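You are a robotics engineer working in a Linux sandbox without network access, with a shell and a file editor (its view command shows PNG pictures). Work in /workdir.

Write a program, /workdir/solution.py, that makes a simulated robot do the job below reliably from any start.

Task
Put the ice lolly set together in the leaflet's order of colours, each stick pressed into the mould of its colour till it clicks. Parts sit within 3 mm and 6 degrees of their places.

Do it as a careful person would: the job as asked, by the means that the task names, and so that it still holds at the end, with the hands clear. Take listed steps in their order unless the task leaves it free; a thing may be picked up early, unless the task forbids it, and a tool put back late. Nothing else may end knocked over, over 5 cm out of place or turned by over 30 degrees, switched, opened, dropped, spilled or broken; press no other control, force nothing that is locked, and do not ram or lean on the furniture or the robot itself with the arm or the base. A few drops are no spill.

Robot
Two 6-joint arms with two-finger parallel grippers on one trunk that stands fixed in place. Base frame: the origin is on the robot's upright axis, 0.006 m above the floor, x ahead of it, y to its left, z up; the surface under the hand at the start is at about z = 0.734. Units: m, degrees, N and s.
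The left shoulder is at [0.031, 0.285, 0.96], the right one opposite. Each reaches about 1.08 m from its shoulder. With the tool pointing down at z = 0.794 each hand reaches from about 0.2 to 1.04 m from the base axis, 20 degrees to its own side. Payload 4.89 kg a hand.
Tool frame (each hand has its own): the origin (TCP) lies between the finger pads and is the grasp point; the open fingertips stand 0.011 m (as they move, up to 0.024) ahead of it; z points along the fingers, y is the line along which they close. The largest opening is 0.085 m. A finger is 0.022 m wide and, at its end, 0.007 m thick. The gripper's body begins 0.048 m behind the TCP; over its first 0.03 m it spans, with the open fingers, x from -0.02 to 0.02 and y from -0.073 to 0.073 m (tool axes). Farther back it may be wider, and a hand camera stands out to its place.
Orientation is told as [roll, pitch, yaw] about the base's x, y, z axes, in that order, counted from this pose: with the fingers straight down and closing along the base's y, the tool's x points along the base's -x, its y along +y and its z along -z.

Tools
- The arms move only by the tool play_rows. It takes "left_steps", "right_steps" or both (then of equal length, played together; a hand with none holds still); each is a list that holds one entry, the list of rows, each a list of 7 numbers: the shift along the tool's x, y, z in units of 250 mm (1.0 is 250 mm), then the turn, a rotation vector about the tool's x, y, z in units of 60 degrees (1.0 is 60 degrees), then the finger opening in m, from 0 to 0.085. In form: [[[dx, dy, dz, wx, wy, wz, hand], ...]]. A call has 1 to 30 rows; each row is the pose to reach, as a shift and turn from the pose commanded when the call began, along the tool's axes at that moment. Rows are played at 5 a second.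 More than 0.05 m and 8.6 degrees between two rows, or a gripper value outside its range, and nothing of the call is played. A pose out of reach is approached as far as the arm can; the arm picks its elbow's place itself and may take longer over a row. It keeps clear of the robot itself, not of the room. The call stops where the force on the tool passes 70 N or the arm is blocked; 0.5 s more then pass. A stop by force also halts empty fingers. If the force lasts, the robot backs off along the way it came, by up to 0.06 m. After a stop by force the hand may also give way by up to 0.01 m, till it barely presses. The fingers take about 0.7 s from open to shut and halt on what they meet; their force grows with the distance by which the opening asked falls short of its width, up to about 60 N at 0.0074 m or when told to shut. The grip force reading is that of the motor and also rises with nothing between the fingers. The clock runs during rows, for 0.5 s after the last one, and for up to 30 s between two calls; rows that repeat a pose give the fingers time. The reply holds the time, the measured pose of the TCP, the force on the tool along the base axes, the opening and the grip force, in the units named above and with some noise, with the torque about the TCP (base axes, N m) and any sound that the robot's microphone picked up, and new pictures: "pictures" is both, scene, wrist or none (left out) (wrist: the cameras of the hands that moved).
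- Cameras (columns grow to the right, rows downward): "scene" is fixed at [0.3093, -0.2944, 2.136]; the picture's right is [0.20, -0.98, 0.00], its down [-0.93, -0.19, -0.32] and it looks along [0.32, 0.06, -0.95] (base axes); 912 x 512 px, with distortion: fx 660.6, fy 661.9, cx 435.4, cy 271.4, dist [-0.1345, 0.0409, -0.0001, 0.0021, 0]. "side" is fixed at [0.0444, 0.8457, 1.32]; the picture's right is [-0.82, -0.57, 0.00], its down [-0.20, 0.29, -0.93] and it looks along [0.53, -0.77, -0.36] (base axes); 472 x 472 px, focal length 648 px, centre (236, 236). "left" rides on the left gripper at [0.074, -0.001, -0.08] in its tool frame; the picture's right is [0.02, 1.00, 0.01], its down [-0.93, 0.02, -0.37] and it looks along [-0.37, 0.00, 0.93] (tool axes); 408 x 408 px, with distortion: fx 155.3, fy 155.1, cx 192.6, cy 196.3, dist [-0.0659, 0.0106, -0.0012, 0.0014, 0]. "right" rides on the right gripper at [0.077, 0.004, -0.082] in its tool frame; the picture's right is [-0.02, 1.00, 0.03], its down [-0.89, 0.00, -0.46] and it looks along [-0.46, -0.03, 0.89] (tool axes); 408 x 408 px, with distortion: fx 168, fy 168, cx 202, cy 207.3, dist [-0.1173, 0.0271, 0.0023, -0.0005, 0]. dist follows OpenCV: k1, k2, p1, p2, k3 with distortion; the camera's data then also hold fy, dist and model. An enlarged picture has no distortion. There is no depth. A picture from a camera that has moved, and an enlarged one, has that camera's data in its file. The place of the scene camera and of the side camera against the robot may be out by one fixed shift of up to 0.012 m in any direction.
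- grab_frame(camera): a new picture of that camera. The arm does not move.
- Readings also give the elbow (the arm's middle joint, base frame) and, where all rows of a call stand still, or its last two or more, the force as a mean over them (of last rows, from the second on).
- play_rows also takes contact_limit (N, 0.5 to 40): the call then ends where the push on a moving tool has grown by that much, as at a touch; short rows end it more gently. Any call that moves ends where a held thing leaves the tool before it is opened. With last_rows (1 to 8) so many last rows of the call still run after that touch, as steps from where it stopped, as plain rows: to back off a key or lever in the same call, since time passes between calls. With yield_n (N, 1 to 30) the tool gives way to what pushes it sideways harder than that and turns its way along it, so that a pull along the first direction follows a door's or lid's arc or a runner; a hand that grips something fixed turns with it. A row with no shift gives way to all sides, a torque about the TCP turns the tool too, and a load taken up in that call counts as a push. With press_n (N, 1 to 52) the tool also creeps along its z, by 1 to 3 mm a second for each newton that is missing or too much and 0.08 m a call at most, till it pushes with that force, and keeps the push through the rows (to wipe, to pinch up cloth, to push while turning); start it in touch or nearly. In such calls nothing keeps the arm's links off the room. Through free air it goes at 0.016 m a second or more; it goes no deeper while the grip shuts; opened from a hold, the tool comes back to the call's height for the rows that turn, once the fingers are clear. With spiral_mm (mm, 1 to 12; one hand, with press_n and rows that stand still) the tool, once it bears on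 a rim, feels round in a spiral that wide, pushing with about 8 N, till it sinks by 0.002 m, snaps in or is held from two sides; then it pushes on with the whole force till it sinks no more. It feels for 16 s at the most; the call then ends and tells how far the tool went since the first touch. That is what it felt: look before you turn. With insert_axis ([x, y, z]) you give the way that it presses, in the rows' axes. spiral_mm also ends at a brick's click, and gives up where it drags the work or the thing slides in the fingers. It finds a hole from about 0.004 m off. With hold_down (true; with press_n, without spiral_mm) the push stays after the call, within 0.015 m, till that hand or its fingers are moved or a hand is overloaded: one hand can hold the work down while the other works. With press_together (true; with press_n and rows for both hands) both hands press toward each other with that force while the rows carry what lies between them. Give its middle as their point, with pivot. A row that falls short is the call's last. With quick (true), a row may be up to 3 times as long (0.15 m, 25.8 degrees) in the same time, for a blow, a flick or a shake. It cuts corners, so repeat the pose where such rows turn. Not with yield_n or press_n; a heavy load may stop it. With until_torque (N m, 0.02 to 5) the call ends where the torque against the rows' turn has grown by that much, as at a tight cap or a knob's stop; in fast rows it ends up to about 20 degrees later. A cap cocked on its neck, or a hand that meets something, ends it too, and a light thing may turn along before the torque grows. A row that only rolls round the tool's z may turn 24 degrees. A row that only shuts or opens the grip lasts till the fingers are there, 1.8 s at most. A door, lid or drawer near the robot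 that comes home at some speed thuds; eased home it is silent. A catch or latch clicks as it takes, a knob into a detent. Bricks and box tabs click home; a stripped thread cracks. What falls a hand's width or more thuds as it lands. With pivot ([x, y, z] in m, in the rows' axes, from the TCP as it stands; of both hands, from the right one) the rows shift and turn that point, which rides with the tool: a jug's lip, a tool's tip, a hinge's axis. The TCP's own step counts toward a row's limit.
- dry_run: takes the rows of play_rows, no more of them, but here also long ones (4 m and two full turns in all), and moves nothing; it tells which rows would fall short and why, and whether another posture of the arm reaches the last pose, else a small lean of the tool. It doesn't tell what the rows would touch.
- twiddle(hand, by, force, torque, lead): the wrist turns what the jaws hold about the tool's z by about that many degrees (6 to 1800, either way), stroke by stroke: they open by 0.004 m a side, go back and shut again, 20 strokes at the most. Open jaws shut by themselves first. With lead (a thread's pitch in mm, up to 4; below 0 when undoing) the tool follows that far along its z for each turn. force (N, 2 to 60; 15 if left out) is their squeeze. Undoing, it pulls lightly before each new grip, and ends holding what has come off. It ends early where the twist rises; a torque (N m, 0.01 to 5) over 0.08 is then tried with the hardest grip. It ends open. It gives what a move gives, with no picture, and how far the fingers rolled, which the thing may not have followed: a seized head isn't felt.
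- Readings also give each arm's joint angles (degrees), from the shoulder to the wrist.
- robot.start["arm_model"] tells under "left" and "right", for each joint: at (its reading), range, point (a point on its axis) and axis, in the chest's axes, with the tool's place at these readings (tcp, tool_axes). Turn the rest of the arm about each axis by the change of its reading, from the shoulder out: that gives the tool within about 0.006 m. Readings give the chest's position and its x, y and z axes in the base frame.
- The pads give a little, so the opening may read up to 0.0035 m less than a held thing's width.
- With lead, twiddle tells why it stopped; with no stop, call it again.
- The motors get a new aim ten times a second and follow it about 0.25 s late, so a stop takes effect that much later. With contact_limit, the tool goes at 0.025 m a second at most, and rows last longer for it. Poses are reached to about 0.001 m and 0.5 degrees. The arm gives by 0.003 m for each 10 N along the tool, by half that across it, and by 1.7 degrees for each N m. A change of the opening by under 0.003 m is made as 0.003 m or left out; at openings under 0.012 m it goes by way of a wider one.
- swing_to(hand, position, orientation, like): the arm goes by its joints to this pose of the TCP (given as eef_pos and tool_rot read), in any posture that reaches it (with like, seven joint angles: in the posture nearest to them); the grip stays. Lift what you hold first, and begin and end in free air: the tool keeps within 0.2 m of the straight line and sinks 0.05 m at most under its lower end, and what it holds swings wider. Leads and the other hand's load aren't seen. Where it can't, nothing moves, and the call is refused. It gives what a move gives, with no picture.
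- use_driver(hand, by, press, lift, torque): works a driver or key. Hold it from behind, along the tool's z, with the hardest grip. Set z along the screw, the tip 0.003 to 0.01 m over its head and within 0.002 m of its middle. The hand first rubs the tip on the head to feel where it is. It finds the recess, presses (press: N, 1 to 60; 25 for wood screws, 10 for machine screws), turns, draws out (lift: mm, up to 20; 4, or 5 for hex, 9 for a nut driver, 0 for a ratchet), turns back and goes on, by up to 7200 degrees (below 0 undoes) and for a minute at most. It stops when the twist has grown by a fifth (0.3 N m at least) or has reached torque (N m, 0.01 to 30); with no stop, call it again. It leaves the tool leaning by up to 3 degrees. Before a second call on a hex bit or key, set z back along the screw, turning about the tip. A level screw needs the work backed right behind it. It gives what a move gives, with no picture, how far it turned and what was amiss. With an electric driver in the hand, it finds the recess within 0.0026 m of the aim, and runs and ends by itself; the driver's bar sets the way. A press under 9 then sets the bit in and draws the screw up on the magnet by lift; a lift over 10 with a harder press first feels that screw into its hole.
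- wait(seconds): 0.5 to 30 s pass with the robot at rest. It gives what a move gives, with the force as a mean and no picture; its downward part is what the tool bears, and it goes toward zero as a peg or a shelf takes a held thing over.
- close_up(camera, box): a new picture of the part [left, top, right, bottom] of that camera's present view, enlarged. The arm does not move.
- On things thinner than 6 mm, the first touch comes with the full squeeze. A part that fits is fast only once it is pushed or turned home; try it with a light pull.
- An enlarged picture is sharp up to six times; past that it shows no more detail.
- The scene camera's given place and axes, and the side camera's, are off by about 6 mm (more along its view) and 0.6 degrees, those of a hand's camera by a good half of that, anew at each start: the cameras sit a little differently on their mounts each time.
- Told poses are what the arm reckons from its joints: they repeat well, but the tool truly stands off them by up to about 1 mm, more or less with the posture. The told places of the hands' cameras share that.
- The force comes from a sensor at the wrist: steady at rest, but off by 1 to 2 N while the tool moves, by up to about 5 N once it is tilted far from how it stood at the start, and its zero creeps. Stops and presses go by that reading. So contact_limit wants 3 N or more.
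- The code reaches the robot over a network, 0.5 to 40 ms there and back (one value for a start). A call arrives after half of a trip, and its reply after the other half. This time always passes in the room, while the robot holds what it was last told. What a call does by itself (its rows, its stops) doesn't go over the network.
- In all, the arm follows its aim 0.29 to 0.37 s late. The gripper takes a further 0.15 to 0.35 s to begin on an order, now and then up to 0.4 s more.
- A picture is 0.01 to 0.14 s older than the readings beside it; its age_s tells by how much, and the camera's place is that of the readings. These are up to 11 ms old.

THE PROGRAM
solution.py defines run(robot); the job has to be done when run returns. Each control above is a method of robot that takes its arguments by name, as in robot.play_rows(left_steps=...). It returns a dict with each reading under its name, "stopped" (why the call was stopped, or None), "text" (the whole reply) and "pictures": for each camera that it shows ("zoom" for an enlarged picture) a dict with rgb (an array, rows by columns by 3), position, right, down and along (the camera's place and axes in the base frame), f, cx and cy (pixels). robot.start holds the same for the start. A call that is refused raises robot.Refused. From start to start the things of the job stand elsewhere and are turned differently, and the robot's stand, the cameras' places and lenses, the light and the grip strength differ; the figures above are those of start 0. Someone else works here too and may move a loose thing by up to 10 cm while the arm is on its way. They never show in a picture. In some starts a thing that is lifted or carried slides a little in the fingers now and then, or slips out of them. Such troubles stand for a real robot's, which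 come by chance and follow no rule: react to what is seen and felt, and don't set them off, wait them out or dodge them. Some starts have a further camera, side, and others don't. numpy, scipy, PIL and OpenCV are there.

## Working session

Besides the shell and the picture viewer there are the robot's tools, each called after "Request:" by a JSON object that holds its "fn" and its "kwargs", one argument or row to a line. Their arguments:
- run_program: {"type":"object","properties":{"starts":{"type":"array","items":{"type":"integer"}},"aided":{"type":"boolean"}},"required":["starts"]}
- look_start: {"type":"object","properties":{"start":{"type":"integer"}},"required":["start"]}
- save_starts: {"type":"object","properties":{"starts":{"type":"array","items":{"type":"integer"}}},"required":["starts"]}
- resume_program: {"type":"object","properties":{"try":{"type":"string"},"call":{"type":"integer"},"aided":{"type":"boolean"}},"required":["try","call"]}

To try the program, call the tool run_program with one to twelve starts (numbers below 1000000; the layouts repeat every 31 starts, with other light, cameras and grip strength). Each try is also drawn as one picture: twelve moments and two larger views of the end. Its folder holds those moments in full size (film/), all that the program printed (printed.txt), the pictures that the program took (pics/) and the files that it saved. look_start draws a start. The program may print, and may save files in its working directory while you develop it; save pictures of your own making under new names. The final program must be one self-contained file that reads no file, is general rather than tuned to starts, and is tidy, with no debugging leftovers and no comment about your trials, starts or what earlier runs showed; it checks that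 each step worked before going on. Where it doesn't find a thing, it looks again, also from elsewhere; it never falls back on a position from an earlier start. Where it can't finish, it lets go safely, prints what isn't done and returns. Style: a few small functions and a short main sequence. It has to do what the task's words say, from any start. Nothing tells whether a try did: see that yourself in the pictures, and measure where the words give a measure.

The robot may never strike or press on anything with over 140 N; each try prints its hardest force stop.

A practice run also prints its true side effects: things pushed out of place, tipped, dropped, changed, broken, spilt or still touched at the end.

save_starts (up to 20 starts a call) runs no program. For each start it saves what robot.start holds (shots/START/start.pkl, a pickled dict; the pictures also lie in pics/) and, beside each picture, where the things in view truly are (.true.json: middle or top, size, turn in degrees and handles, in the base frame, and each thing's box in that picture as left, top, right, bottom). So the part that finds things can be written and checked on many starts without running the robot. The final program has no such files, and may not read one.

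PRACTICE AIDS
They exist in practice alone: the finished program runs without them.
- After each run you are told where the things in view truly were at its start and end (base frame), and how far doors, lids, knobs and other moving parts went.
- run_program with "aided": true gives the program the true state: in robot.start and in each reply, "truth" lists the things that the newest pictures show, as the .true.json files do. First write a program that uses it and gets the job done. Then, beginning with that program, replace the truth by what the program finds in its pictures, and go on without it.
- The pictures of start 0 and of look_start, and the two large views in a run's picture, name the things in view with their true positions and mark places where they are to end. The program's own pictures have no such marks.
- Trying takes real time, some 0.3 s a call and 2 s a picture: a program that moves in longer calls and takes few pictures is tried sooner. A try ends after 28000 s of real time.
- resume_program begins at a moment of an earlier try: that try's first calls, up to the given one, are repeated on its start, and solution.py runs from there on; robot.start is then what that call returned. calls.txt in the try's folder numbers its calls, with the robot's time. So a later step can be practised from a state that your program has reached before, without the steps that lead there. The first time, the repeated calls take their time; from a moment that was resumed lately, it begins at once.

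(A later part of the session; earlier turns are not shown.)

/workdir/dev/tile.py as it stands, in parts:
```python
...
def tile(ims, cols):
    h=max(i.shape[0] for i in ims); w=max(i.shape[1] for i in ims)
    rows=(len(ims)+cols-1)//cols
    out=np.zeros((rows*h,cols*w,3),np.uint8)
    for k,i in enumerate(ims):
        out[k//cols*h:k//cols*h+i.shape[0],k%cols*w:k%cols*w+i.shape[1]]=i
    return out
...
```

View /workdir/v/a.jpg

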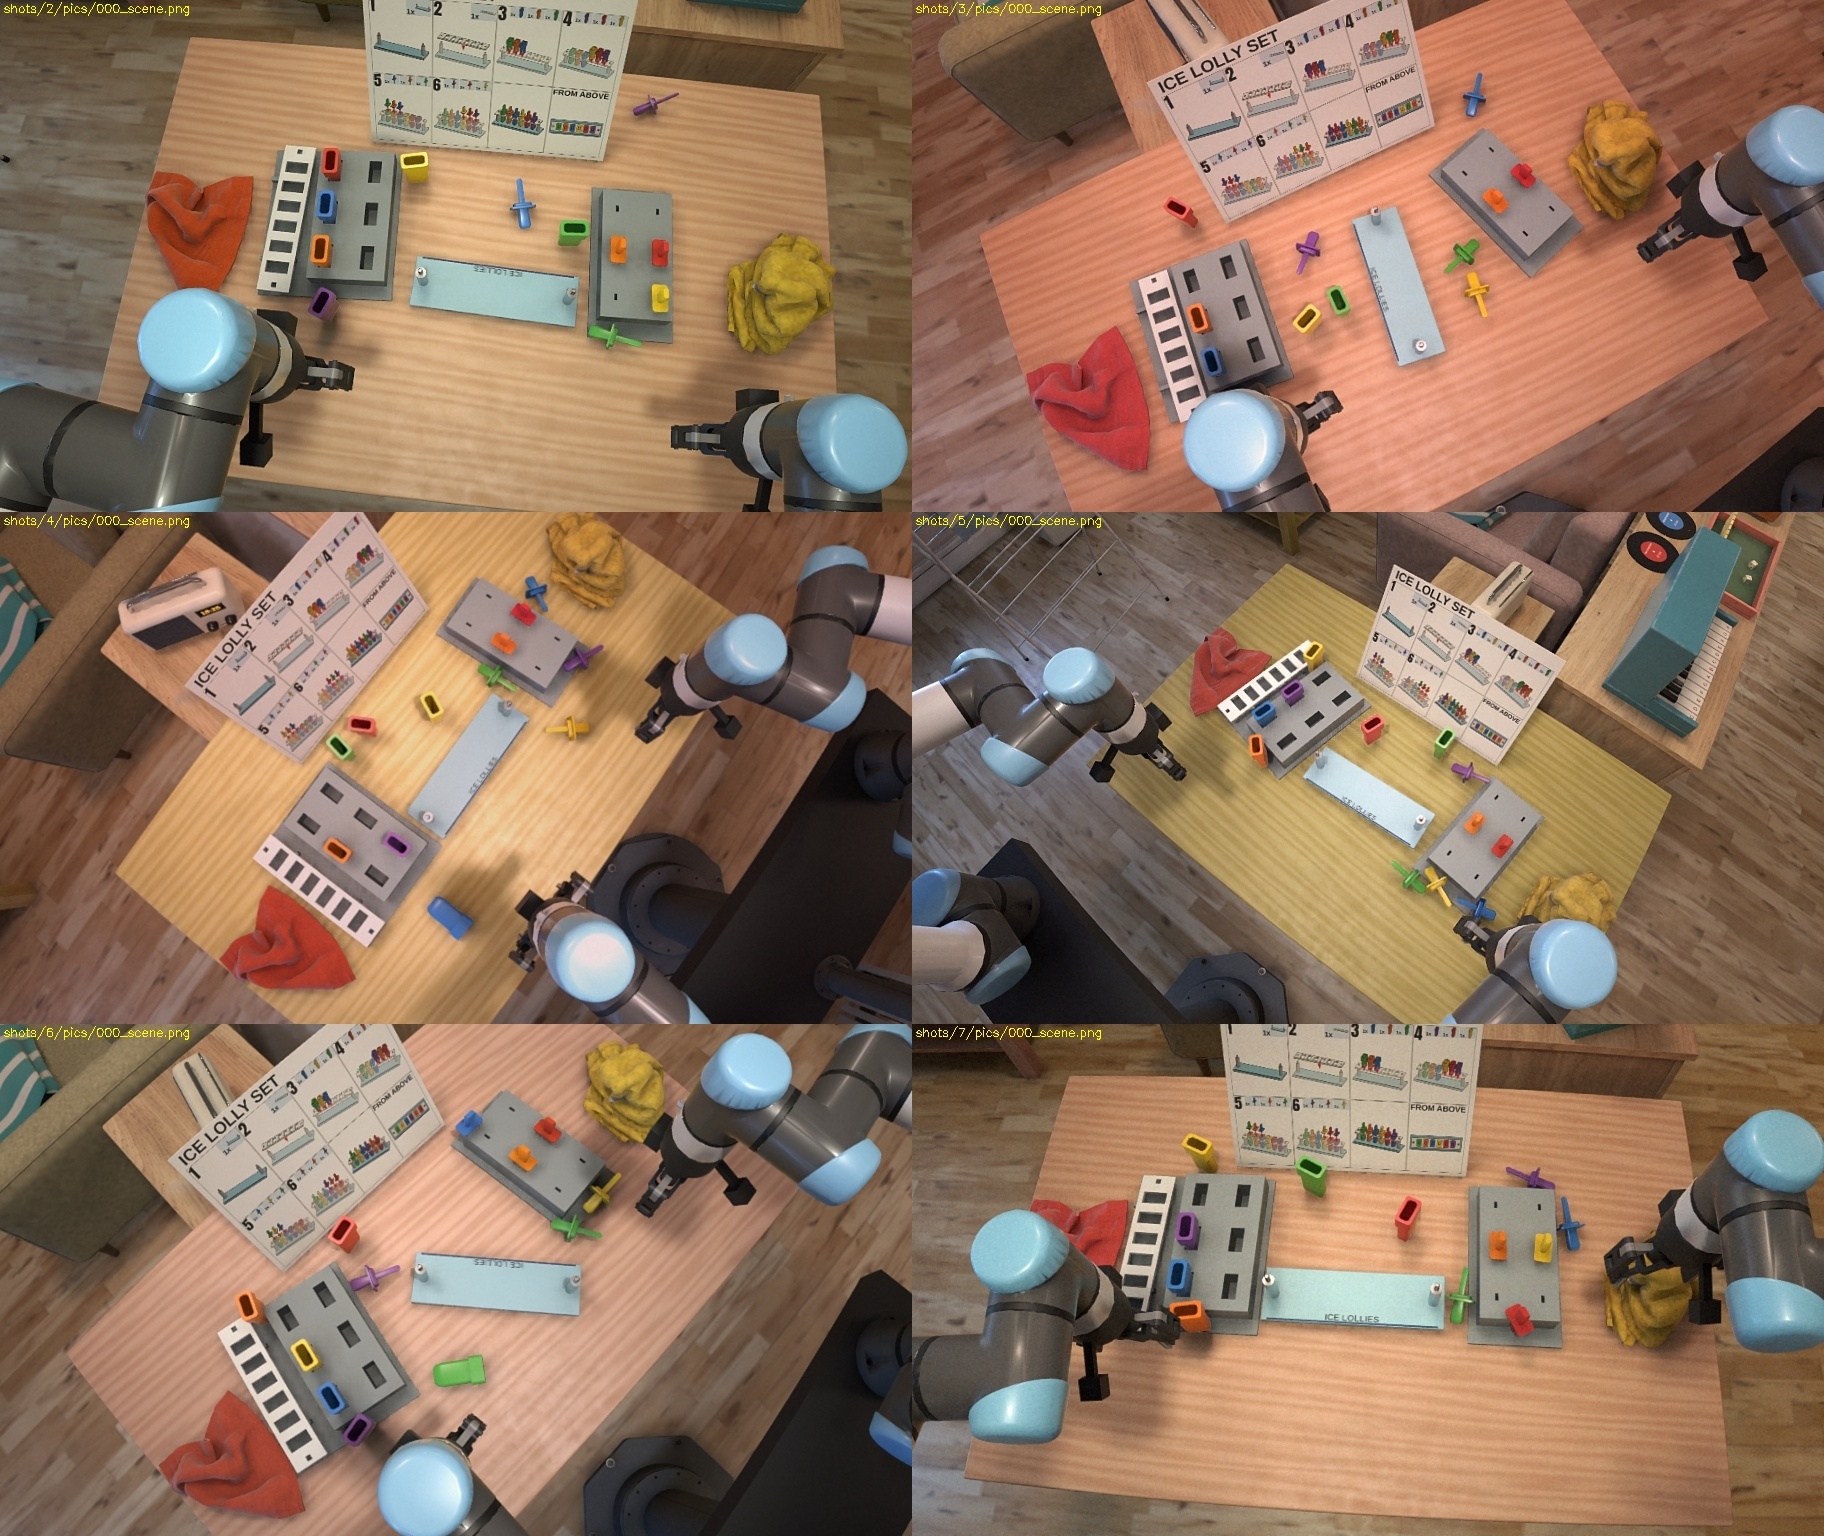

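```bash
cd /workdir; python3 - <<'E'
import pickle,json,glob,os
for s in sorted(int(os.path.basename(p)) for p in glob.glob('shots/*')):
    th={}
    for c in ['scene','left','right','side']:
        for t in json.load(open(f'shots/{s}/pics/000_{c}.true.json'))['things']:
            th[(t['name'],tuple(t['centre']))]=t
    L=list(th.values())
    g=lambda n:[t for t in L if t['name']==n]
    f=lambda t:f"({t['centre'][0]:.2f},{t['centre'][1]:.2f} y{t['yaw']:.0f})"
    st=g('lolly stand')[0]; r=g('lolly rack')[0]
    print(s,'st',f(st),st['size'],st['foot_top_z'][0],'rk',f(r),r['tilt'],round(r['foot_top_z'][0]-st['foot_top_z'][0],3),'M',g('lolly mould')[0]['size'],[t['tilt'] for t in g('lolly mould')],'S',g('lolly stick')[0]['size'][2],[t['tilt'] for t in g('lolly stick')], set(t['name'] for t in L)-{'lolly stand','lolly rack','lolly mould','lolly stick','stick board','mould board'} or '')
E
```

```text
0 st (0.69,-0.17 y135) [0.276, 0.086, 0.084] 0.734 rk (0.87,0.17 y170) 0 0.019 M [0.026, 0.045, 0.08] [0, 86, 0, 0, 0, 0] S 0.087 [104, 104, 104, 104, 1, 1] 
1 st (0.78,0.09 y-96) [0.304, 0.094, 0.092] 0.735 rk (0.85,0.46 y-172) 0 0.021 M [0.028, 0.049, 0.088] [0, 0, 0, 0, 0, 0] S 0.096 [104, 104, 104, 0, 0, 104] 
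2 st (0.78,-0.00 y87) [0.279, 0.087, 0.085] 0.739 rk (0.87,0.36 y-1) 0 0.019 M [0.026, 0.045, 0.081] [0, 0, 0, 0, 0, 0] S 0.088 [104, 0, 104, 0, 0, 112] {'yellow t-shirt'}
3 st (0.76,-0.03 y166) [0.269, 0.083, 0.082] 0.747 rk (0.87,0.34 y169) 0 0.019 M [0.025, 0.044, 0.078] [0, 0, 0, 0, 0, 0] S 0.084 [104, 1, 104, 104, 104, 1] {'yellow t-shirt'}
4 st (0.74,0.11 y-87) [0.297, 0.092, 0.09] 0.731 rk (0.82,0.48 y3) 0 0.021 M [0.028, 0.048, 0.086] [0, 0, 86, 0, 0, 0] S 0.093 [104, 0, 104, 0, 103, 97] 
5 st (0.78,-0.01 y-84) [0.304, 0.094, 0.092] 0.748 rk (0.86,0.37 y-9) 0 0.021 M [0.028, 0.049, 0.088] [0, 0, 0, 0, 0, 0] S 0.096 [104, 104, 107, 107, 0, 0] {'yellow t-shirt'}
6 st (0.71,-0.09 y34) [0.301, 0.094, 0.091] 0.748 rk (0.90,0.31 y-17) 0 0.021 M [0.028, 0.049, 0.087] [86, 0, 0, 0, 0, 0] S 0.095 [104, 104, 4, 95, 1, 0] 
7 st (0.77,0.01 y-97) [0.303, 0.094, 0.092] 0.731 rk (0.87,0.36 y172) 0 0.021 M [0.028, 0.049, 0.088] [0, 0, 0, 0, 0, 0] S 0.095 [107, 1, 107, 0, 1, 101] {'yellow t-shirt'}
8 st (0.75,-0.04 y-142) [0.284, 0.088, 0.086] 0.738 rk (0.86,0.30 y178) 0 0.019 M [0.026, 0.046, 0.082] [0, 0, 0, 0, 0, 0] S 0.089 [93, 0, 104, 0, 104, 104] {'yellow t-shirt'}
9 st (0.75,0.06 y-78) [0.281, 0.087, 0.085] 0.73 rk (0.85,0.43 y2) 0 0.019 M [0.026, 0.046, 0.081] [0, 0, 0, 86, 0, 0] S 0.088 [112, 109, 104, 104, 0, 0] 
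10 st (0.74,-0.03 y-76) [0.304, 0.094, 0.092] 0.747 rk (0.79,0.37 y6) 1 0.024 M [0.028, 0.049, 0.088] [0, 0, 1, 1, 1, 0] S 0.096 [107, 93, 104, 104, 0, 0] 
11 st (0.72,0.02 y56) [0.301, 0.093, 0.091] 0.731 rk (0.85,0.44 y1) 1 0.023 M [0.028, 0.049, 0.087] [0, 1, 86, 0, 0, 1] S 0.094 [104, 0, 104, 0, 108, 104] {'yellow t-shirt'}
12 st (0.73,-0.04 y28) [0.29, 0.09, 0.088] 0.733 rk (0.80,0.37 y11) 0 0.02 M [0.027, 0.047, 0.084] [0, 0, 0, 86, 0, 0] S 0.091 [104, 104, 104, 104, 0, 0] 
13 st (0.74,-0.04 y-77) [0.304, 0.094, 0.092] 0.737 rk (0.81,0.34 y-171) 0 0.021 M [0.028, 0.049, 0.088] [0, 0, 86, 0, 0, 0] S 0.096 [93, 104, 104, 104, 0, 0] 
15 st (0.73,-0.03 y-7) [0.277, 0.086, 0.084] 0.735 rk (0.85,0.32 y180) 0 0.019 M [0.026, 0.045, 0.08] [0, 0, 0, 0, 0, 0] S 0.087 [104, 104, 104, 104, 1, 1] 
16 st (0.72,-0.02 y-24) [0.294, 0.091, 0.089] 0.736 rk (0.86,0.34 y-168) 0 0.02 M [0.027, 0.048, 0.085] [0, 0, 0, 0, 0, 0] S 0.092 [107, 0, 107, 0, 100, 104] 
17 st (0.76,0.16 y-98) [0.285, 0.088, 0.087] 0.75 rk (0.80,0.54 y6) 0 0.02 M [0.027, 0.046, 0.083] [0, 0, 86, 0, 0, 0] S 0.089 [104, 0, 104, 104, 104, 0] 
18 st (0.70,0.10 y-36) [0.27, 0.084, 0.082] 0.735 rk (0.81,0.49 y1) 0 0.018 M [0.025, 0.044, 0.078] [0, 0, 0, 0, 0, 0] S 0.085 [104, 104, 104, 0, 2, 104] {'red flannel'}
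19 st (0.79,0.16 y-84) [0.304, 0.094, 0.092] 0.743 rk (0.83,0.54 y-174) 0 0.021 M [0.028, 0.049, 0.088] [86, 0, 0, 0, 0, 0] S 0.096 [107, 54, 107, 107, 0, 0] {'red flannel'}
20 st (0.77,0.12 y-88) [0.304, 0.094, 0.092] 0.738 rk (0.86,0.48 y-173) 0 0.021 M [0.028, 0.049, 0.088] [86, 0, 86, 0, 0, 0] S 0.096 [107, 104, 104, 0, 0, 104] {'yellow t-shirt'}
21 st (0.70,0.04 y118) [0.304, 0.094, 0.092] 0.741 rk (0.84,0.42 y179) 0 0.021 M [0.028, 0.049, 0.088] [0, 0, 0, 0, 86, 0] S 0.096 [107, 0, 104, 106, 0, 0] {'yellow t-shirt'}
22 st (0.67,0.30 y35) [0.277, 0.086, 0.084] 0.75 rk (0.75,0.70 y178) 0 0.019 M [0.026, 0.045, 0.08] [0, 0, 0, 0, 0, 0] S 0.087 [104, 100, 104, 104, 1, 0] 
23 st (0.77,0.03 y-24) [0.29, 0.09, 0.088] 0.739 rk (0.90,0.39 y176) 0 0.02 M [0.027, 0.047, 0.084] [0, 0, 0, 0, 0, 0] S 0.091 [93, 104, 108, 0, 0, 0] {'yellow t-shirt'}
24 st (0.78,-0.06 y38) [0.304, 0.094, 0.092] 0.741 rk (0.83,0.32 y-178) 0 0.021 M [0.028, 0.049, 0.088] [0, 0, 0, 0, 0, 0] S 0.096 [104, 0, 104, 104, 0, 104] 
25 st (0.74,-0.09 y-95) [0.285, 0.089, 0.087] 0.74 rk (0.84,0.25 y178) 0 0.02 M [0.027, 0.046, 0.083] [0, 0, 0, 86, 0, 0] S 0.09 [108, 104, 106, 104, 0, 0] {'yellow t-shirt'}
26 st (0.73,0.10 y-153) [0.279, 0.087, 0.085] 0.734 rk (0.87,0.41 y176) 0 0.02 M [0.026, 0.045, 0.081] [0, 0, 0, 0, 0, 0] S 0.088 [104, 104, 104, 104, 0, 0] {'yellow t-shirt'}
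27 st (0.76,-0.01 y-95) [0.29, 0.09, 0.088] 0.733 rk (0.88,0.36 y-5) 0 0.02 M [0.027, 0.047, 0.084] [0, 0, 0, 0, 0, 0] S 0.091 [104, 0, 104, 113, 105, 0] {'yellow t-shirt'}
28 st (0.76,-0.01 y-85) [0.304, 0.094, 0.092] 0.74 rk (0.81,0.37 y-175) 0 0.021 M [0.028, 0.049, 0.088] [0, 0, 0, 0, 86, 0] S 0.096 [0, 104, 104, 0, 0, 104] {'yellow t-shirt'}
29 st (0.71,-0.13 y-177) [0.295, 0.091, 0.089] 0.734 rk (0.83,0.27 y-2) 0 0.02 M [0.027, 0.048, 0.085] [0, 0, 86, 0, 0, 0] S 0.093 [104, 1, 104, 104, 107, 0] 
30 st (0.77,0.01 y36) [0.283, 0.088, 0.086] 0.733 rk (0.86,0.36 y177) 0 0.02 M [0.026, 0.046, 0.082] [0, 0, 0, 0, 0, 0] S 0.089 [0, 0, 107, 104, 0, 104] {'yellow t-shirt'}
31 st (0.69,-0.17 y135) [0.276, 0.086, 0.084] 0.734 rk (0.87,0.17 y170) 0 0.019 M [0.026, 0.045, 0.08] [0, 86, 86, 0, 0, 0] S 0.087 [104, 104, 104, 104, 1, 1] 
32 st (0.78,0.09 y-96) [0.304, 0.094, 0.092] 0.735 rk (0.85,0.46 y-172) 0 0.021 M [0.028, 0.049, 0.088] [0, 0, 0, 0, 0, 0] S 0.096 [104, 104, 104, 0, 0, 104] 
33 st (0.78,-0.00 y87) [0.279, 0.087, 0.085] 0.739 rk (0.87,0.36 y-1) 0 0.019 M [0.026, 0.045, 0.081] [0, 0, 0, 0, 0, 0] S 0.088 [104, 0, 104, 0, 0, 104] 
34 st (0.76,-0.03 y166) [0.269, 0.083, 0.082] 0.747 rk (0.87,0.34 y169) 0 0.019 M [0.025, 0.044, 0.078] [0, 0, 0, 0, 0, 0] S 0.084 [104, 1, 104, 104, 104, 1] {'yellow t-shirt'}
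35 st (0.74,0.11 y-87) [0.297, 0.092, 0.09] 0.731 rk (0.82,0.48 y3) 0 0.021 M [0.028, 0.048, 0.086] [0, 0, 86, 0, 0, 0] S 0.093 [104, 0, 104, 0, 103, 97] 
36 st (0.78,-0.01 y-84) [0.304, 0.094, 0.092] 0.748 rk (0.86,0.37 y-9) 0 0.021 M [0.028, 0.049, 0.088] [0, 0, 0, 0, 0, 0] S 0.096 [104, 104, 106, 107, 0, 0] {'red flannel'}
37 st (0.71,-0.09 y34) [0.301, 0.094, 0.091] 0.748 rk (0.90,0.31 y-17) 0 0.021 M [0.028, 0.049, 0.087] [86, 0, 0, 0, 0, 0] S 0.095 [104, 104, 4, 104, 1, 0] {'yellow t-shirt'}
38 st (0.77,0.01 y-97) [0.303, 0.094, 0.092] 0.731 rk (0.87,0.36 y172) 0 0.021 M [0.028, 0.049, 0.088] [0, 0, 0, 0, 0, 0] S 0.095 [107, 1, 107, 0, 1, 101] 
45 st (0.78,-0.03 y-91) [0.304, 0.094, 0.092] 0.736 rk (0.88,0.33 y-178) 0 0.021 M [0.028, 0.049, 0.088] [0, 0, 86, 0, 0, 0] S 0.096 [107, 78, 107, 93, 0, 0] {'yellow t-shirt'}
```

```bash
cd /workdir; cat > dev/cam.py <<'E'
import numpy as np, cv2, pickle, json
def project(p, X):
    X=np.asarray(X,float); d=X-np.asarray(p['position'])
    z=d@np.asarray(p['along']); x=d@np.asarray(p['right'])/z; y=d@np.asarray(p['down'])/z
    if p.get('dist') is not None:
        k1,k2,p1,p2,k3=p['dist']; r2=x*x+y*y; g=1+r2*(k1+r2*(k2+r2*k3))
        x,y=x*g+2*p1*x*y+p2*(r2+2*x*x), y*g+p1*(r2+2*y*y)+2*p2*x*y
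    return np.stack([p['cx']+p['f']*x,p['cy']+p.get('fy',p['f'])*y],-1)
def ortho(p,z,x0,x1,y0,y1,res):
    xs=np.arange(x1,x0,-res); ys=np.arange(y1,y0,-res)
    X=np.stack(np.broadcast_arrays(xs[:,None],ys[None,:],z),-1)
    uv=project(p,X).astype(np.float32)
    return cv2.remap(p['rgb'],uv[...,0],uv[...,1],cv2.INTER_CUBIC)
def start(s): return pickle.load(open(f'/workdir/shots/{s}/start.pkl','rb'))
def truth(s):
    th={}
    import glob
    for f in glob.glob(f'/workdir/shots/{s}/pics/*.true.json'):
        for t in json.load(open(f))['things']:
            th[(t['name'],tuple(t['centre']))]=t
    return list(th.values())
E
python3 - <<'E'
import sys; sys.path.insert(0,'dev')
from cam import *; from tile import tile
S=[s for s in range(8,31) if s!=14]+[45]
ims=[]
for s in S:
    d=start(s); st=[t for t in truth(s) if t['name']=='lolly stand'][0]
    y=st['centre'][1]
    o=ortho(d['pictures']['scene'],st['foot_top_z'][0],0.48,1.15,y-0.5,y+0.5,0.0016)[...,::-1].copy()
    cv2.putText(o,str(s),(3,20),0,0.7,(0,255,255),2); ims.append(o)
cv2.imwrite('v/a.jpg',tile(ims[:12],3)); cv2.imwrite('v/b.jpg',tile(ims[12:],3))
E
```

```text
(no output)
```

View /workdir/v/a.jpg

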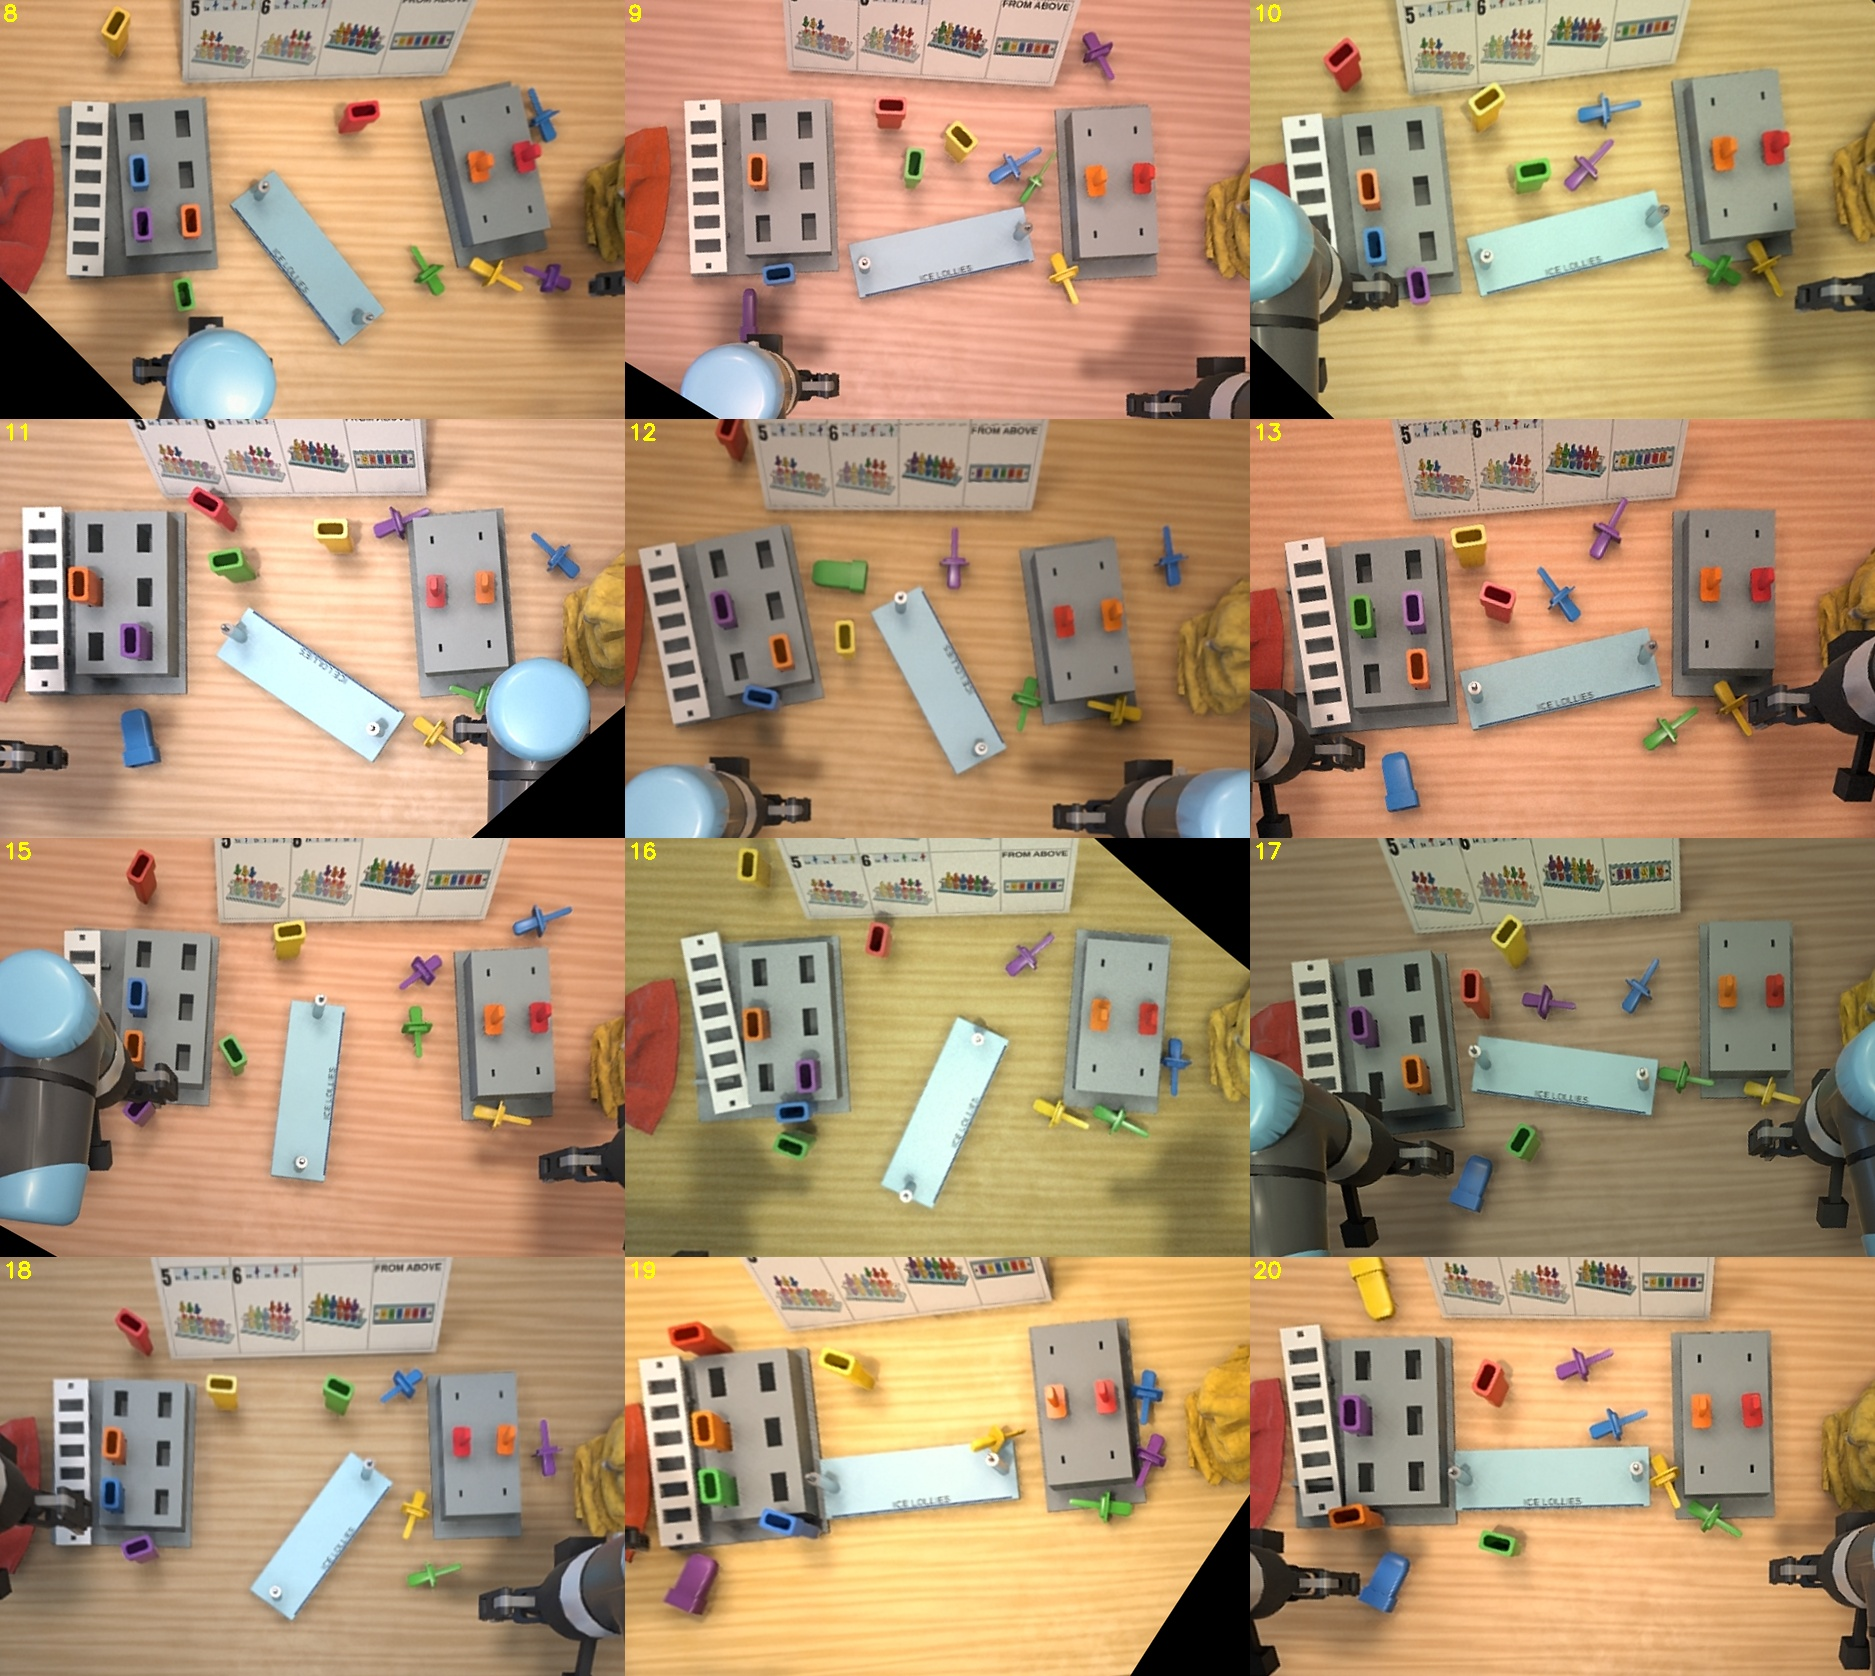

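View /workdir/v/b.jpg

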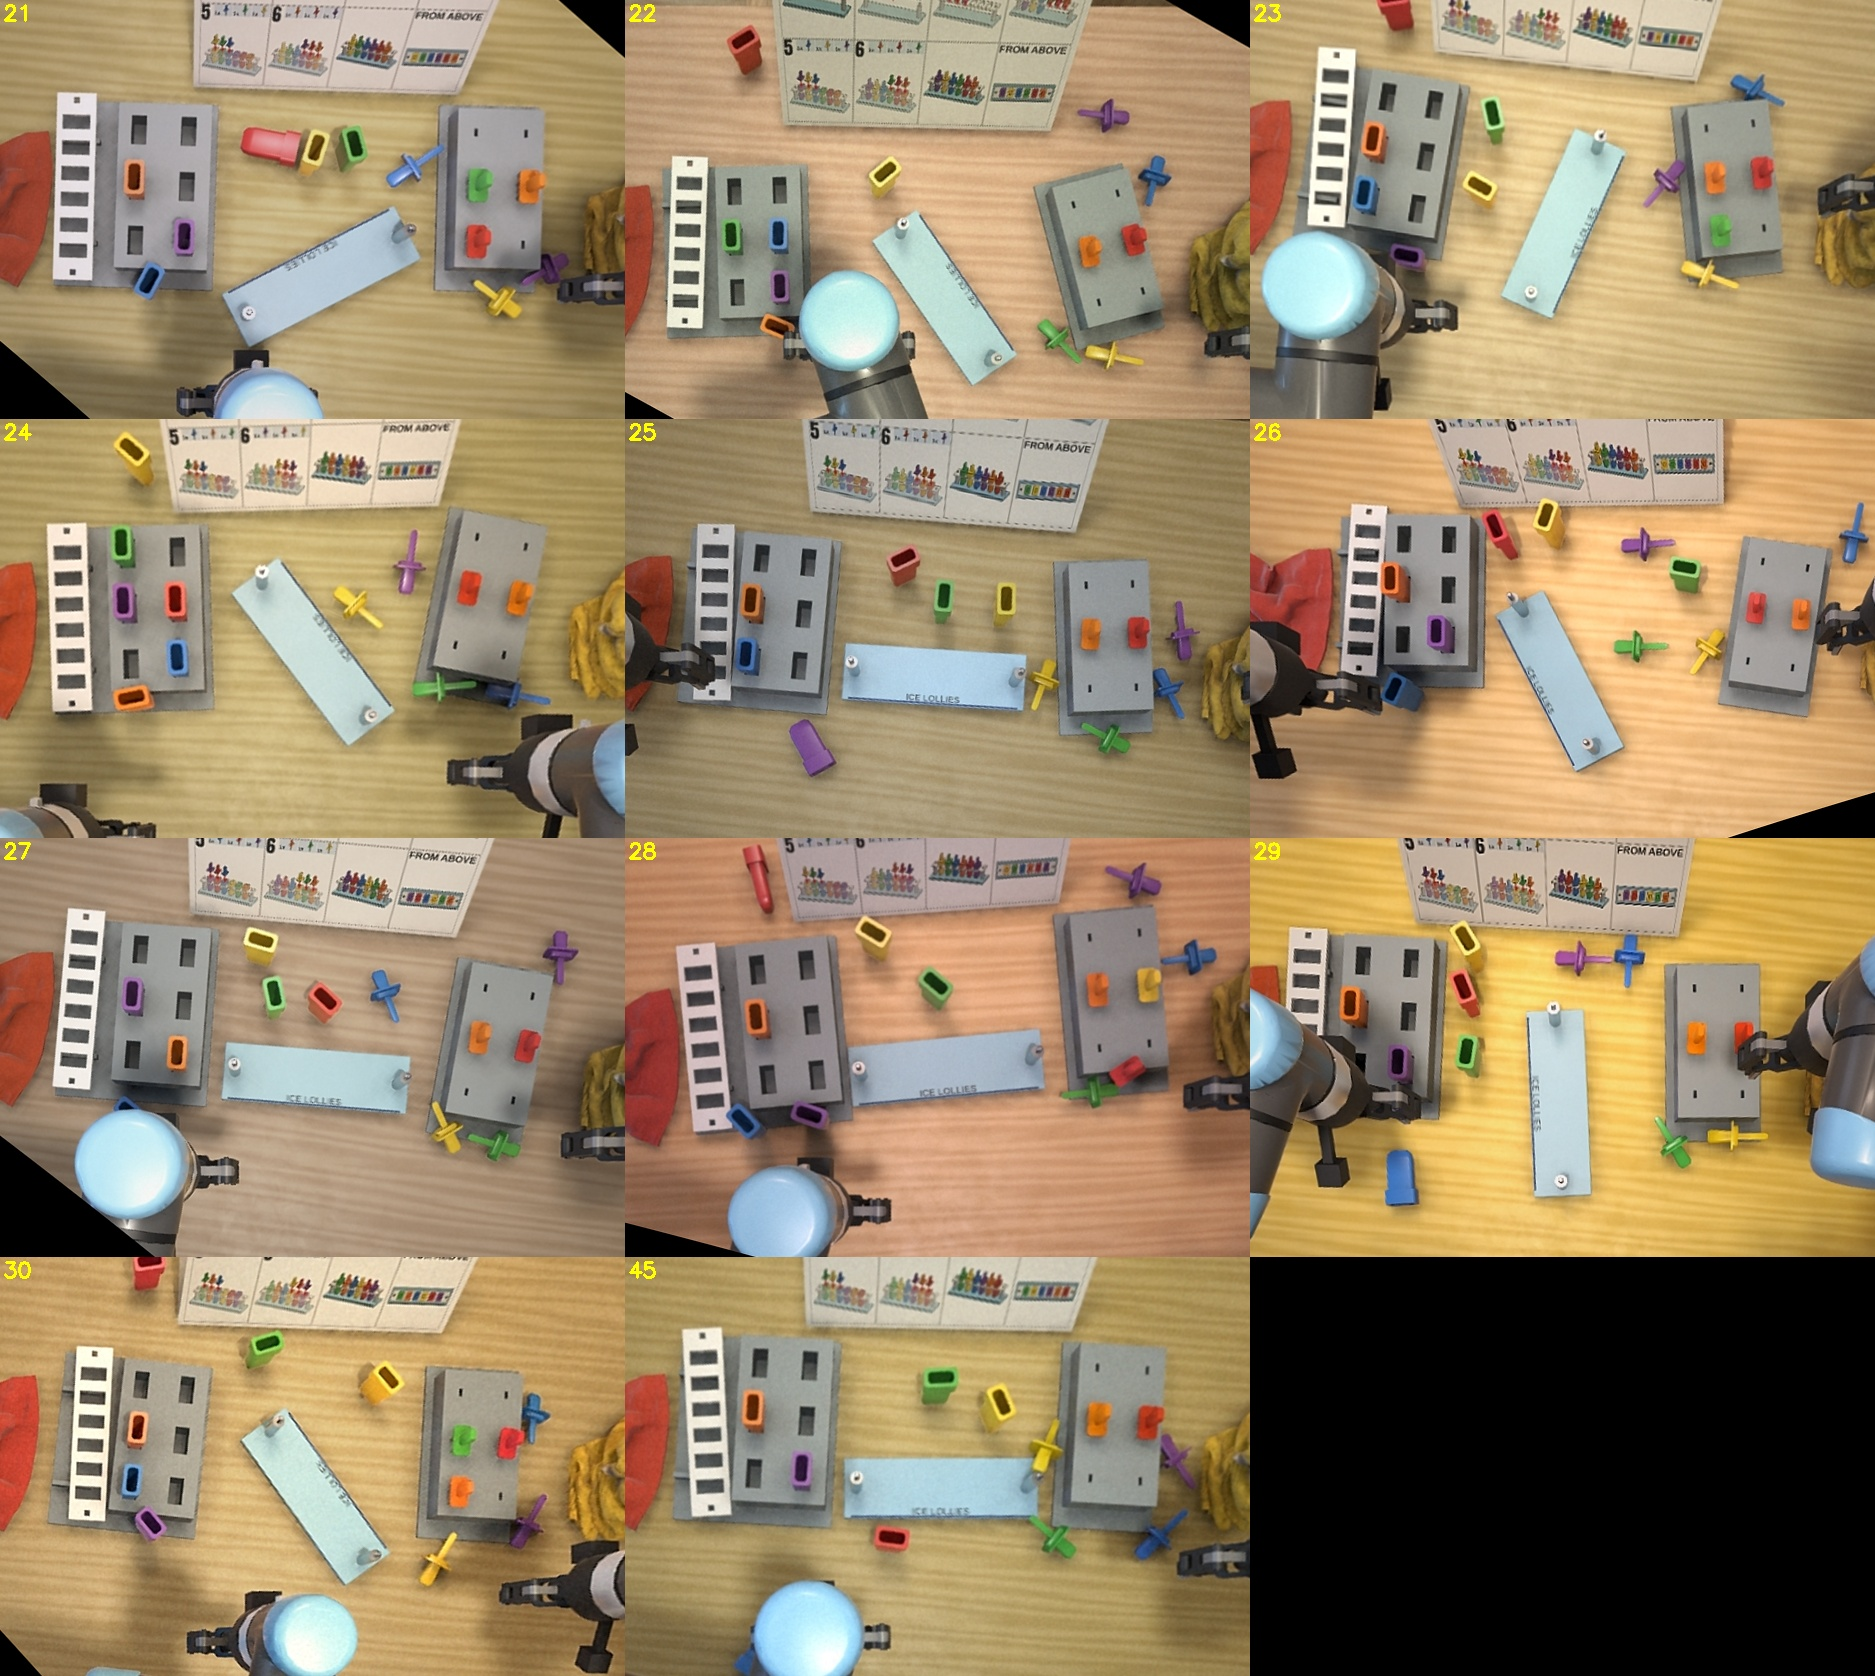

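```bash
cd /workdir; cat > dev/base0.py <<'E'
import numpy as np, cv2, pickle, time
from scipy.spatial.transform import Rotation as Rot
R0=np.diag([-1.,1,-1])
def rot(rpy): return Rot.from_euler('xyz',rpy,degrees=True).as_matrix()@R0
def rpy(R): return Rot.from_matrix(R@R0).as_euler('xyz',degrees=True)
def project(p, X):
    X=np.asarray(X,float); d=X-np.asarray(p['position'])
    z=d@np.asarray(p['along']); x=d@np.asarray(p['right'])/z; y=d@np.asarray(p['down'])/z
    if p.get('dist') is not None:
        k1,k2,p1,p2,k3=p['dist']; r2=x*x+y*y; g=1+r2*(k1+r2*(k2+r2*k3))
        x,y=x*g+2*p1*x*y+p2*(r2+2*x*x), y*g+p1*(r2+2*y*y)+2*p2*x*y
    return np.stack([p['cx']+p['f']*x,p['cy']+p.get('fy',p['f'])*y],-1)
class Arm:
    def __init__(s,robot,side):
        s.r=robot; s.side=side; s.upd(robot.start); s.g=0.085
    def upd(s,o):
        s.o=o; s.p=np.array(o[s.side+'_eef_pos']); s.R=rot(o[s.side+'_tool_rot'])
    def move(s,p=None,R=None,g=None,step=0.04,hold=0,**kw):
        p=s.p if p is None else np.array(p,float); R=s.R if R is None else R
        if g is not None: s.g=g
        d=s.R.T@(p-s.p); w=Rot.from_matrix(s.R.T@R).as_rotvec(degrees=True)
        n=int(max(1,np.ceil(np.linalg.norm(d)/step),np.ceil(np.linalg.norm(w)/8)))
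        rows=[[*(d*k/n/0.25),*(w*k/n/60),s.g] for k in range(1,n+1)]
        rows+=[rows[-1]]*hold
        o=s.r.play_rows(**{s.side+'_steps':[[[float(v) for v in r] for r in rows]]},**kw); s.upd(o); return o
def zoom(robot,cam,pic,X,half):
    u,v=project(pic,X)
    o=robot.close_up(camera=cam,box=[int(u-half),int(v-half),int(u+half),int(v+half)])
    return o['pictures']['zoom']
E
cat dev/base0.py > solution.py; cat >> solution.py <<'E'
def run(robot):
    print([a for a in dir(robot) if not a.startswith('_')])
    T=robot.start['truth']; print(T)
    L=Arm(robot,'left'); R=Arm(robot,'right')
    o=L.move([0.45,0.5,1.05]); print(o['text']); print(o.keys())
    R.move([0.45,-0.5,1.05])
    o=robot.grab_frame(camera='scene'); sc=o['pictures']['scene']; print(o['text'])
    sd=robot.start['pictures']['side']
    t=time.time()
    z=zoom(robot,'scene',sc,[1.1,-0.03,0.8],130); print(time.time()-t,{k:(v if k!='rgb' else v.shape) for k,v in z.items()})
    z=zoom(robot,'scene',sc,[1.05,-0.18,0.78],45); print({k:(v if k!='rgb' else v.shape) for k,v in z.items()})
    o=robot.close_up(camera='scene',box=[300,150,604,320]); print(o['text']); z=o['pictures']['zoom']; print({k:(v if k!='rgb' else v.shape) for k,v in z.items()})
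    for t in T:
        if t['name'] in('lolly stand','lolly rack'):
            zoom(robot,'scene',sc,t['centre'],90)
            zoom(robot,'side',sd,t['centre'],80)
        elif t['tilt']>50:
            zoom(robot,'scene',sc,t['centre'],35)
            zoom(robot,'side',sd,t['centre'],35)
    o=L.move([0.75,0.2,0.9],pictures='wrist'); 
    o=robot.close_up(camera='left',box=[100,100,300,300]); z=o['pictures']['zoom']; print({k:(v if k!='rgb' else v.shape) for k,v in z.items()})
    o=robot.close_up(camera='left',box=[0,0,408,408]); z=o['pictures']['zoom']; print({k:(v if k!='rgb' else v.shape) for k,v in z.items()})
    o=robot.dry_run(left_steps=[[[0,0,0,0,1,0,0.05],[-3,0,0,0,1,0,0.05]]]); print(o)
E
```

```text
(no output)
```

Request:
{"fn": "run_program", "kwargs": {
  "starts": [12],
  "aided": true
}}

```text
start 12: the program crashed; ended at 4 s after 4 calls; force stops 0; side effects: none; picture: runs/004_start12/film.png
truly, at the start (base frame, m): lolly stand middle [0.726, -0.041, 0.777], turned 28.0 degrees; lolly rack middle [0.796, 0.37, 0.757], turned 11.0 degrees; lolly mould middle [0.819, 0.281, 0.781], turned -79.0 degrees; lolly mould middle [0.777, 0.101, 0.775], turned -88.0 degrees; lolly mould middle [0.688, 0.225, 0.781], turned 167.0 degrees; lolly mould middle [0.891, 0.115, 0.745], turned -97.0 degrees; lolly mould middle [1.09, 0.272, 0.775], turned 71.0 degrees; lolly mould middle [0.755, 0.194, 0.781], turned -79.0 degrees; lolly stick middle [0.916, -0.065, 0.748], turned 180.0 degrees; lolly stick middle [0.679, -0.313, 0.754], turned -101.0 degrees; lolly stick middle [0.92, -0.403, 0.748], turned -166.0 degrees; lolly stick middle [0.687, -0.177, 0.748], turned -16.0 degrees; lolly stick middle [0.806, -0.226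, 0.784], turned -82.0 degrees; lolly stick middle [0.815, -0.298, 0.784], turned -82.0 degrees; mould board middle [0.814, 0.285, 0.756], turned -79.0 degrees; stick board middle [0.806, -0.263, 0.756], turned -82.0 degrees
truly, at the end (base frame, m): lolly stand middle [0.726, -0.041, 0.777], turned 28.0 degrees; lolly rack middle [0.796, 0.37, 0.757], turned 11.0 degrees; lolly mould middle [0.819, 0.281, 0.781], turned -79.0 degrees; lolly mould middle [0.777, 0.101, 0.775], turned -88.0 degrees; lolly mould middle [0.688, 0.225, 0.781], turned 167.0 degrees; lolly mould middle [0.891, 0.115, 0.745], turned -97.0 degrees; lolly mould middle [1.09, 0.272, 0.775], turned 71.0 degrees; lolly mould middle [0.755, 0.194, 0.781], turned -79.0 degrees; lolly stick middle [0.916, -0.065, 0.748], turned 180.0 degrees; lolly stick middle [0.679, -0.313, 0.754], turned -101.0 degrees; lolly stick middle [0.92, -0.403, 0.748], turned -166.0 degrees; lolly stick middle [0.687, -0.177, 0.748], turned -16.0 degrees; lolly stick middle [0.806, -0.226, 0.784], turned -82.0 degrees; lolly stick middle [0.815, -0.298, 0.784], turned -82.0 degrees; yellow t-shirt middle [0.776, -0.503, 0.766], its own corners (two of the hem, then the upper outer ends) [[0.695, -0.51, 0.735], [0.769, -0.494, 0.734], [0.82, -0.603, 0.734], [0.721, -0.432, 0.734]], the middle of its top edge [0.867, -0.528, 0.735], 20% lying open
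 0.784], 'size': [0.027, 0.047, 0.091], 'yaw': -82.0, 'tilt': 0, 'foot_top_z': [0.739, 0.83]}, {'name': 'lolly stick', 'centre': [0.815, -0.298, 0.784], 'size': [0.027, 0.047, 0.091], 'yaw': -82.0, 'tilt': 0, 'foot_top_z': [0.739, 0.83]}, {'name': 'mould board', 'centre': [0.814, 0.285, 0.756], 'size': [0.24, 0.28, 0.046], 'yaw': -79.0, 'tilt': 0, 'foot_top_z': [0.733, 0.779]}, {'name': 'stick board', 'centre': [0.806, -0.263, 0.756], 'size': [0.15, 0.28, 0.046], 'yaw': -82.0, 'tilt': 0, 'foot_top_z': [0.733, 0.779]}]
time: 2.2
left_eef_pos: [0.4499, 0.4997, 1.0501]
left_tool_rot: [-0.2, -0.1, 0.0]
left_wrist_force: [0.2, -0.6, 0.4]
left_torque: [0.1, 0.02, 0.0]
left_grip_width: 0.0853
left_grip_force: 0.0
left_joint angles: [-31.4, -14.9, 0.0, 116.5, 101.6, 89.7, -31.5]
left_elbow: [-0.0299, 0.3571, 1.371]
right_eef_pos: [0.5202, -0.2085, 1.0831]
right_tool_rot: [0.0, 0.0, 0.0]
right_wrist_force: [-0.5, -0.5, -0.2]
right_torque: [0.08, -0.07, 0.0]
right_grip_width: 0.0853
right_grip_force: 0.0
right_joint angles: [9.3, 0.1, 0.0, 98.6, 98.8, 90.0, 9.3]
right_elbow: [0.0598, -0.4129, 1.385]
left joints allow a turn about the tool's z of: [140.0, -200.0]
chest position: [-0.0, 0.0, 0.9599]
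chest axes: [[1.0, 0.0001, 0.0], [-0.0001, 1.0, 0.0001], [0.0, -0.0001, 1.0]]
dict_keys(['stopped', 'text', 'time', 'left_eef_pos', 'left_tool_rot', 'left_wrist_force', 'left_torque', 'left_grip_width', 'left_grip_force', 'left_joint angles', 'left_elbow', 'right_eef_pos', 'right_tool_rot', 'right_wrist_force', 'right_torque', 'right_grip_width', 'right_grip_force', 'right_joint angles', 'right_elbow', "left joints allow a turn about the tool's z of", 'chest position', 'chest axes', 'truth', 'pictures'])
taken
Traceback (most recent call last):
  File "solution.py", line 39, in run
    z=zoom(robot,'scene',sc,[1.1,-0.03,0.8],130); print(time.time()-t,{k:(v if k!='rgb' else v.shape) for k,v in z.items()})
  File "solution.py", line 28, in zoom
    o=robot.close_up(camera=cam,box=[int(u-half),int(v-half),int(u+half),int(v+half)])
Refused: -10 is not a number from 0 to 512
```

```bash
cd /workdir; python3 - <<'E'
for f in ['dev/base0.py','solution.py']:
    s=open(f).read()
    s=s.replace("    u,v=project(pic,X)\n","    u,v=project(pic,X); h,w=pic['rgb'].shape[:2]; u=np.clip(u,half,w-half); v=np.clip(v,half,h-half)\n")
    s=s.replace("; print(T)","").replace("; print(o['text']); print(o.keys())","")
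    open(f,'w').write(s)
E
```

```text
(no output)
```

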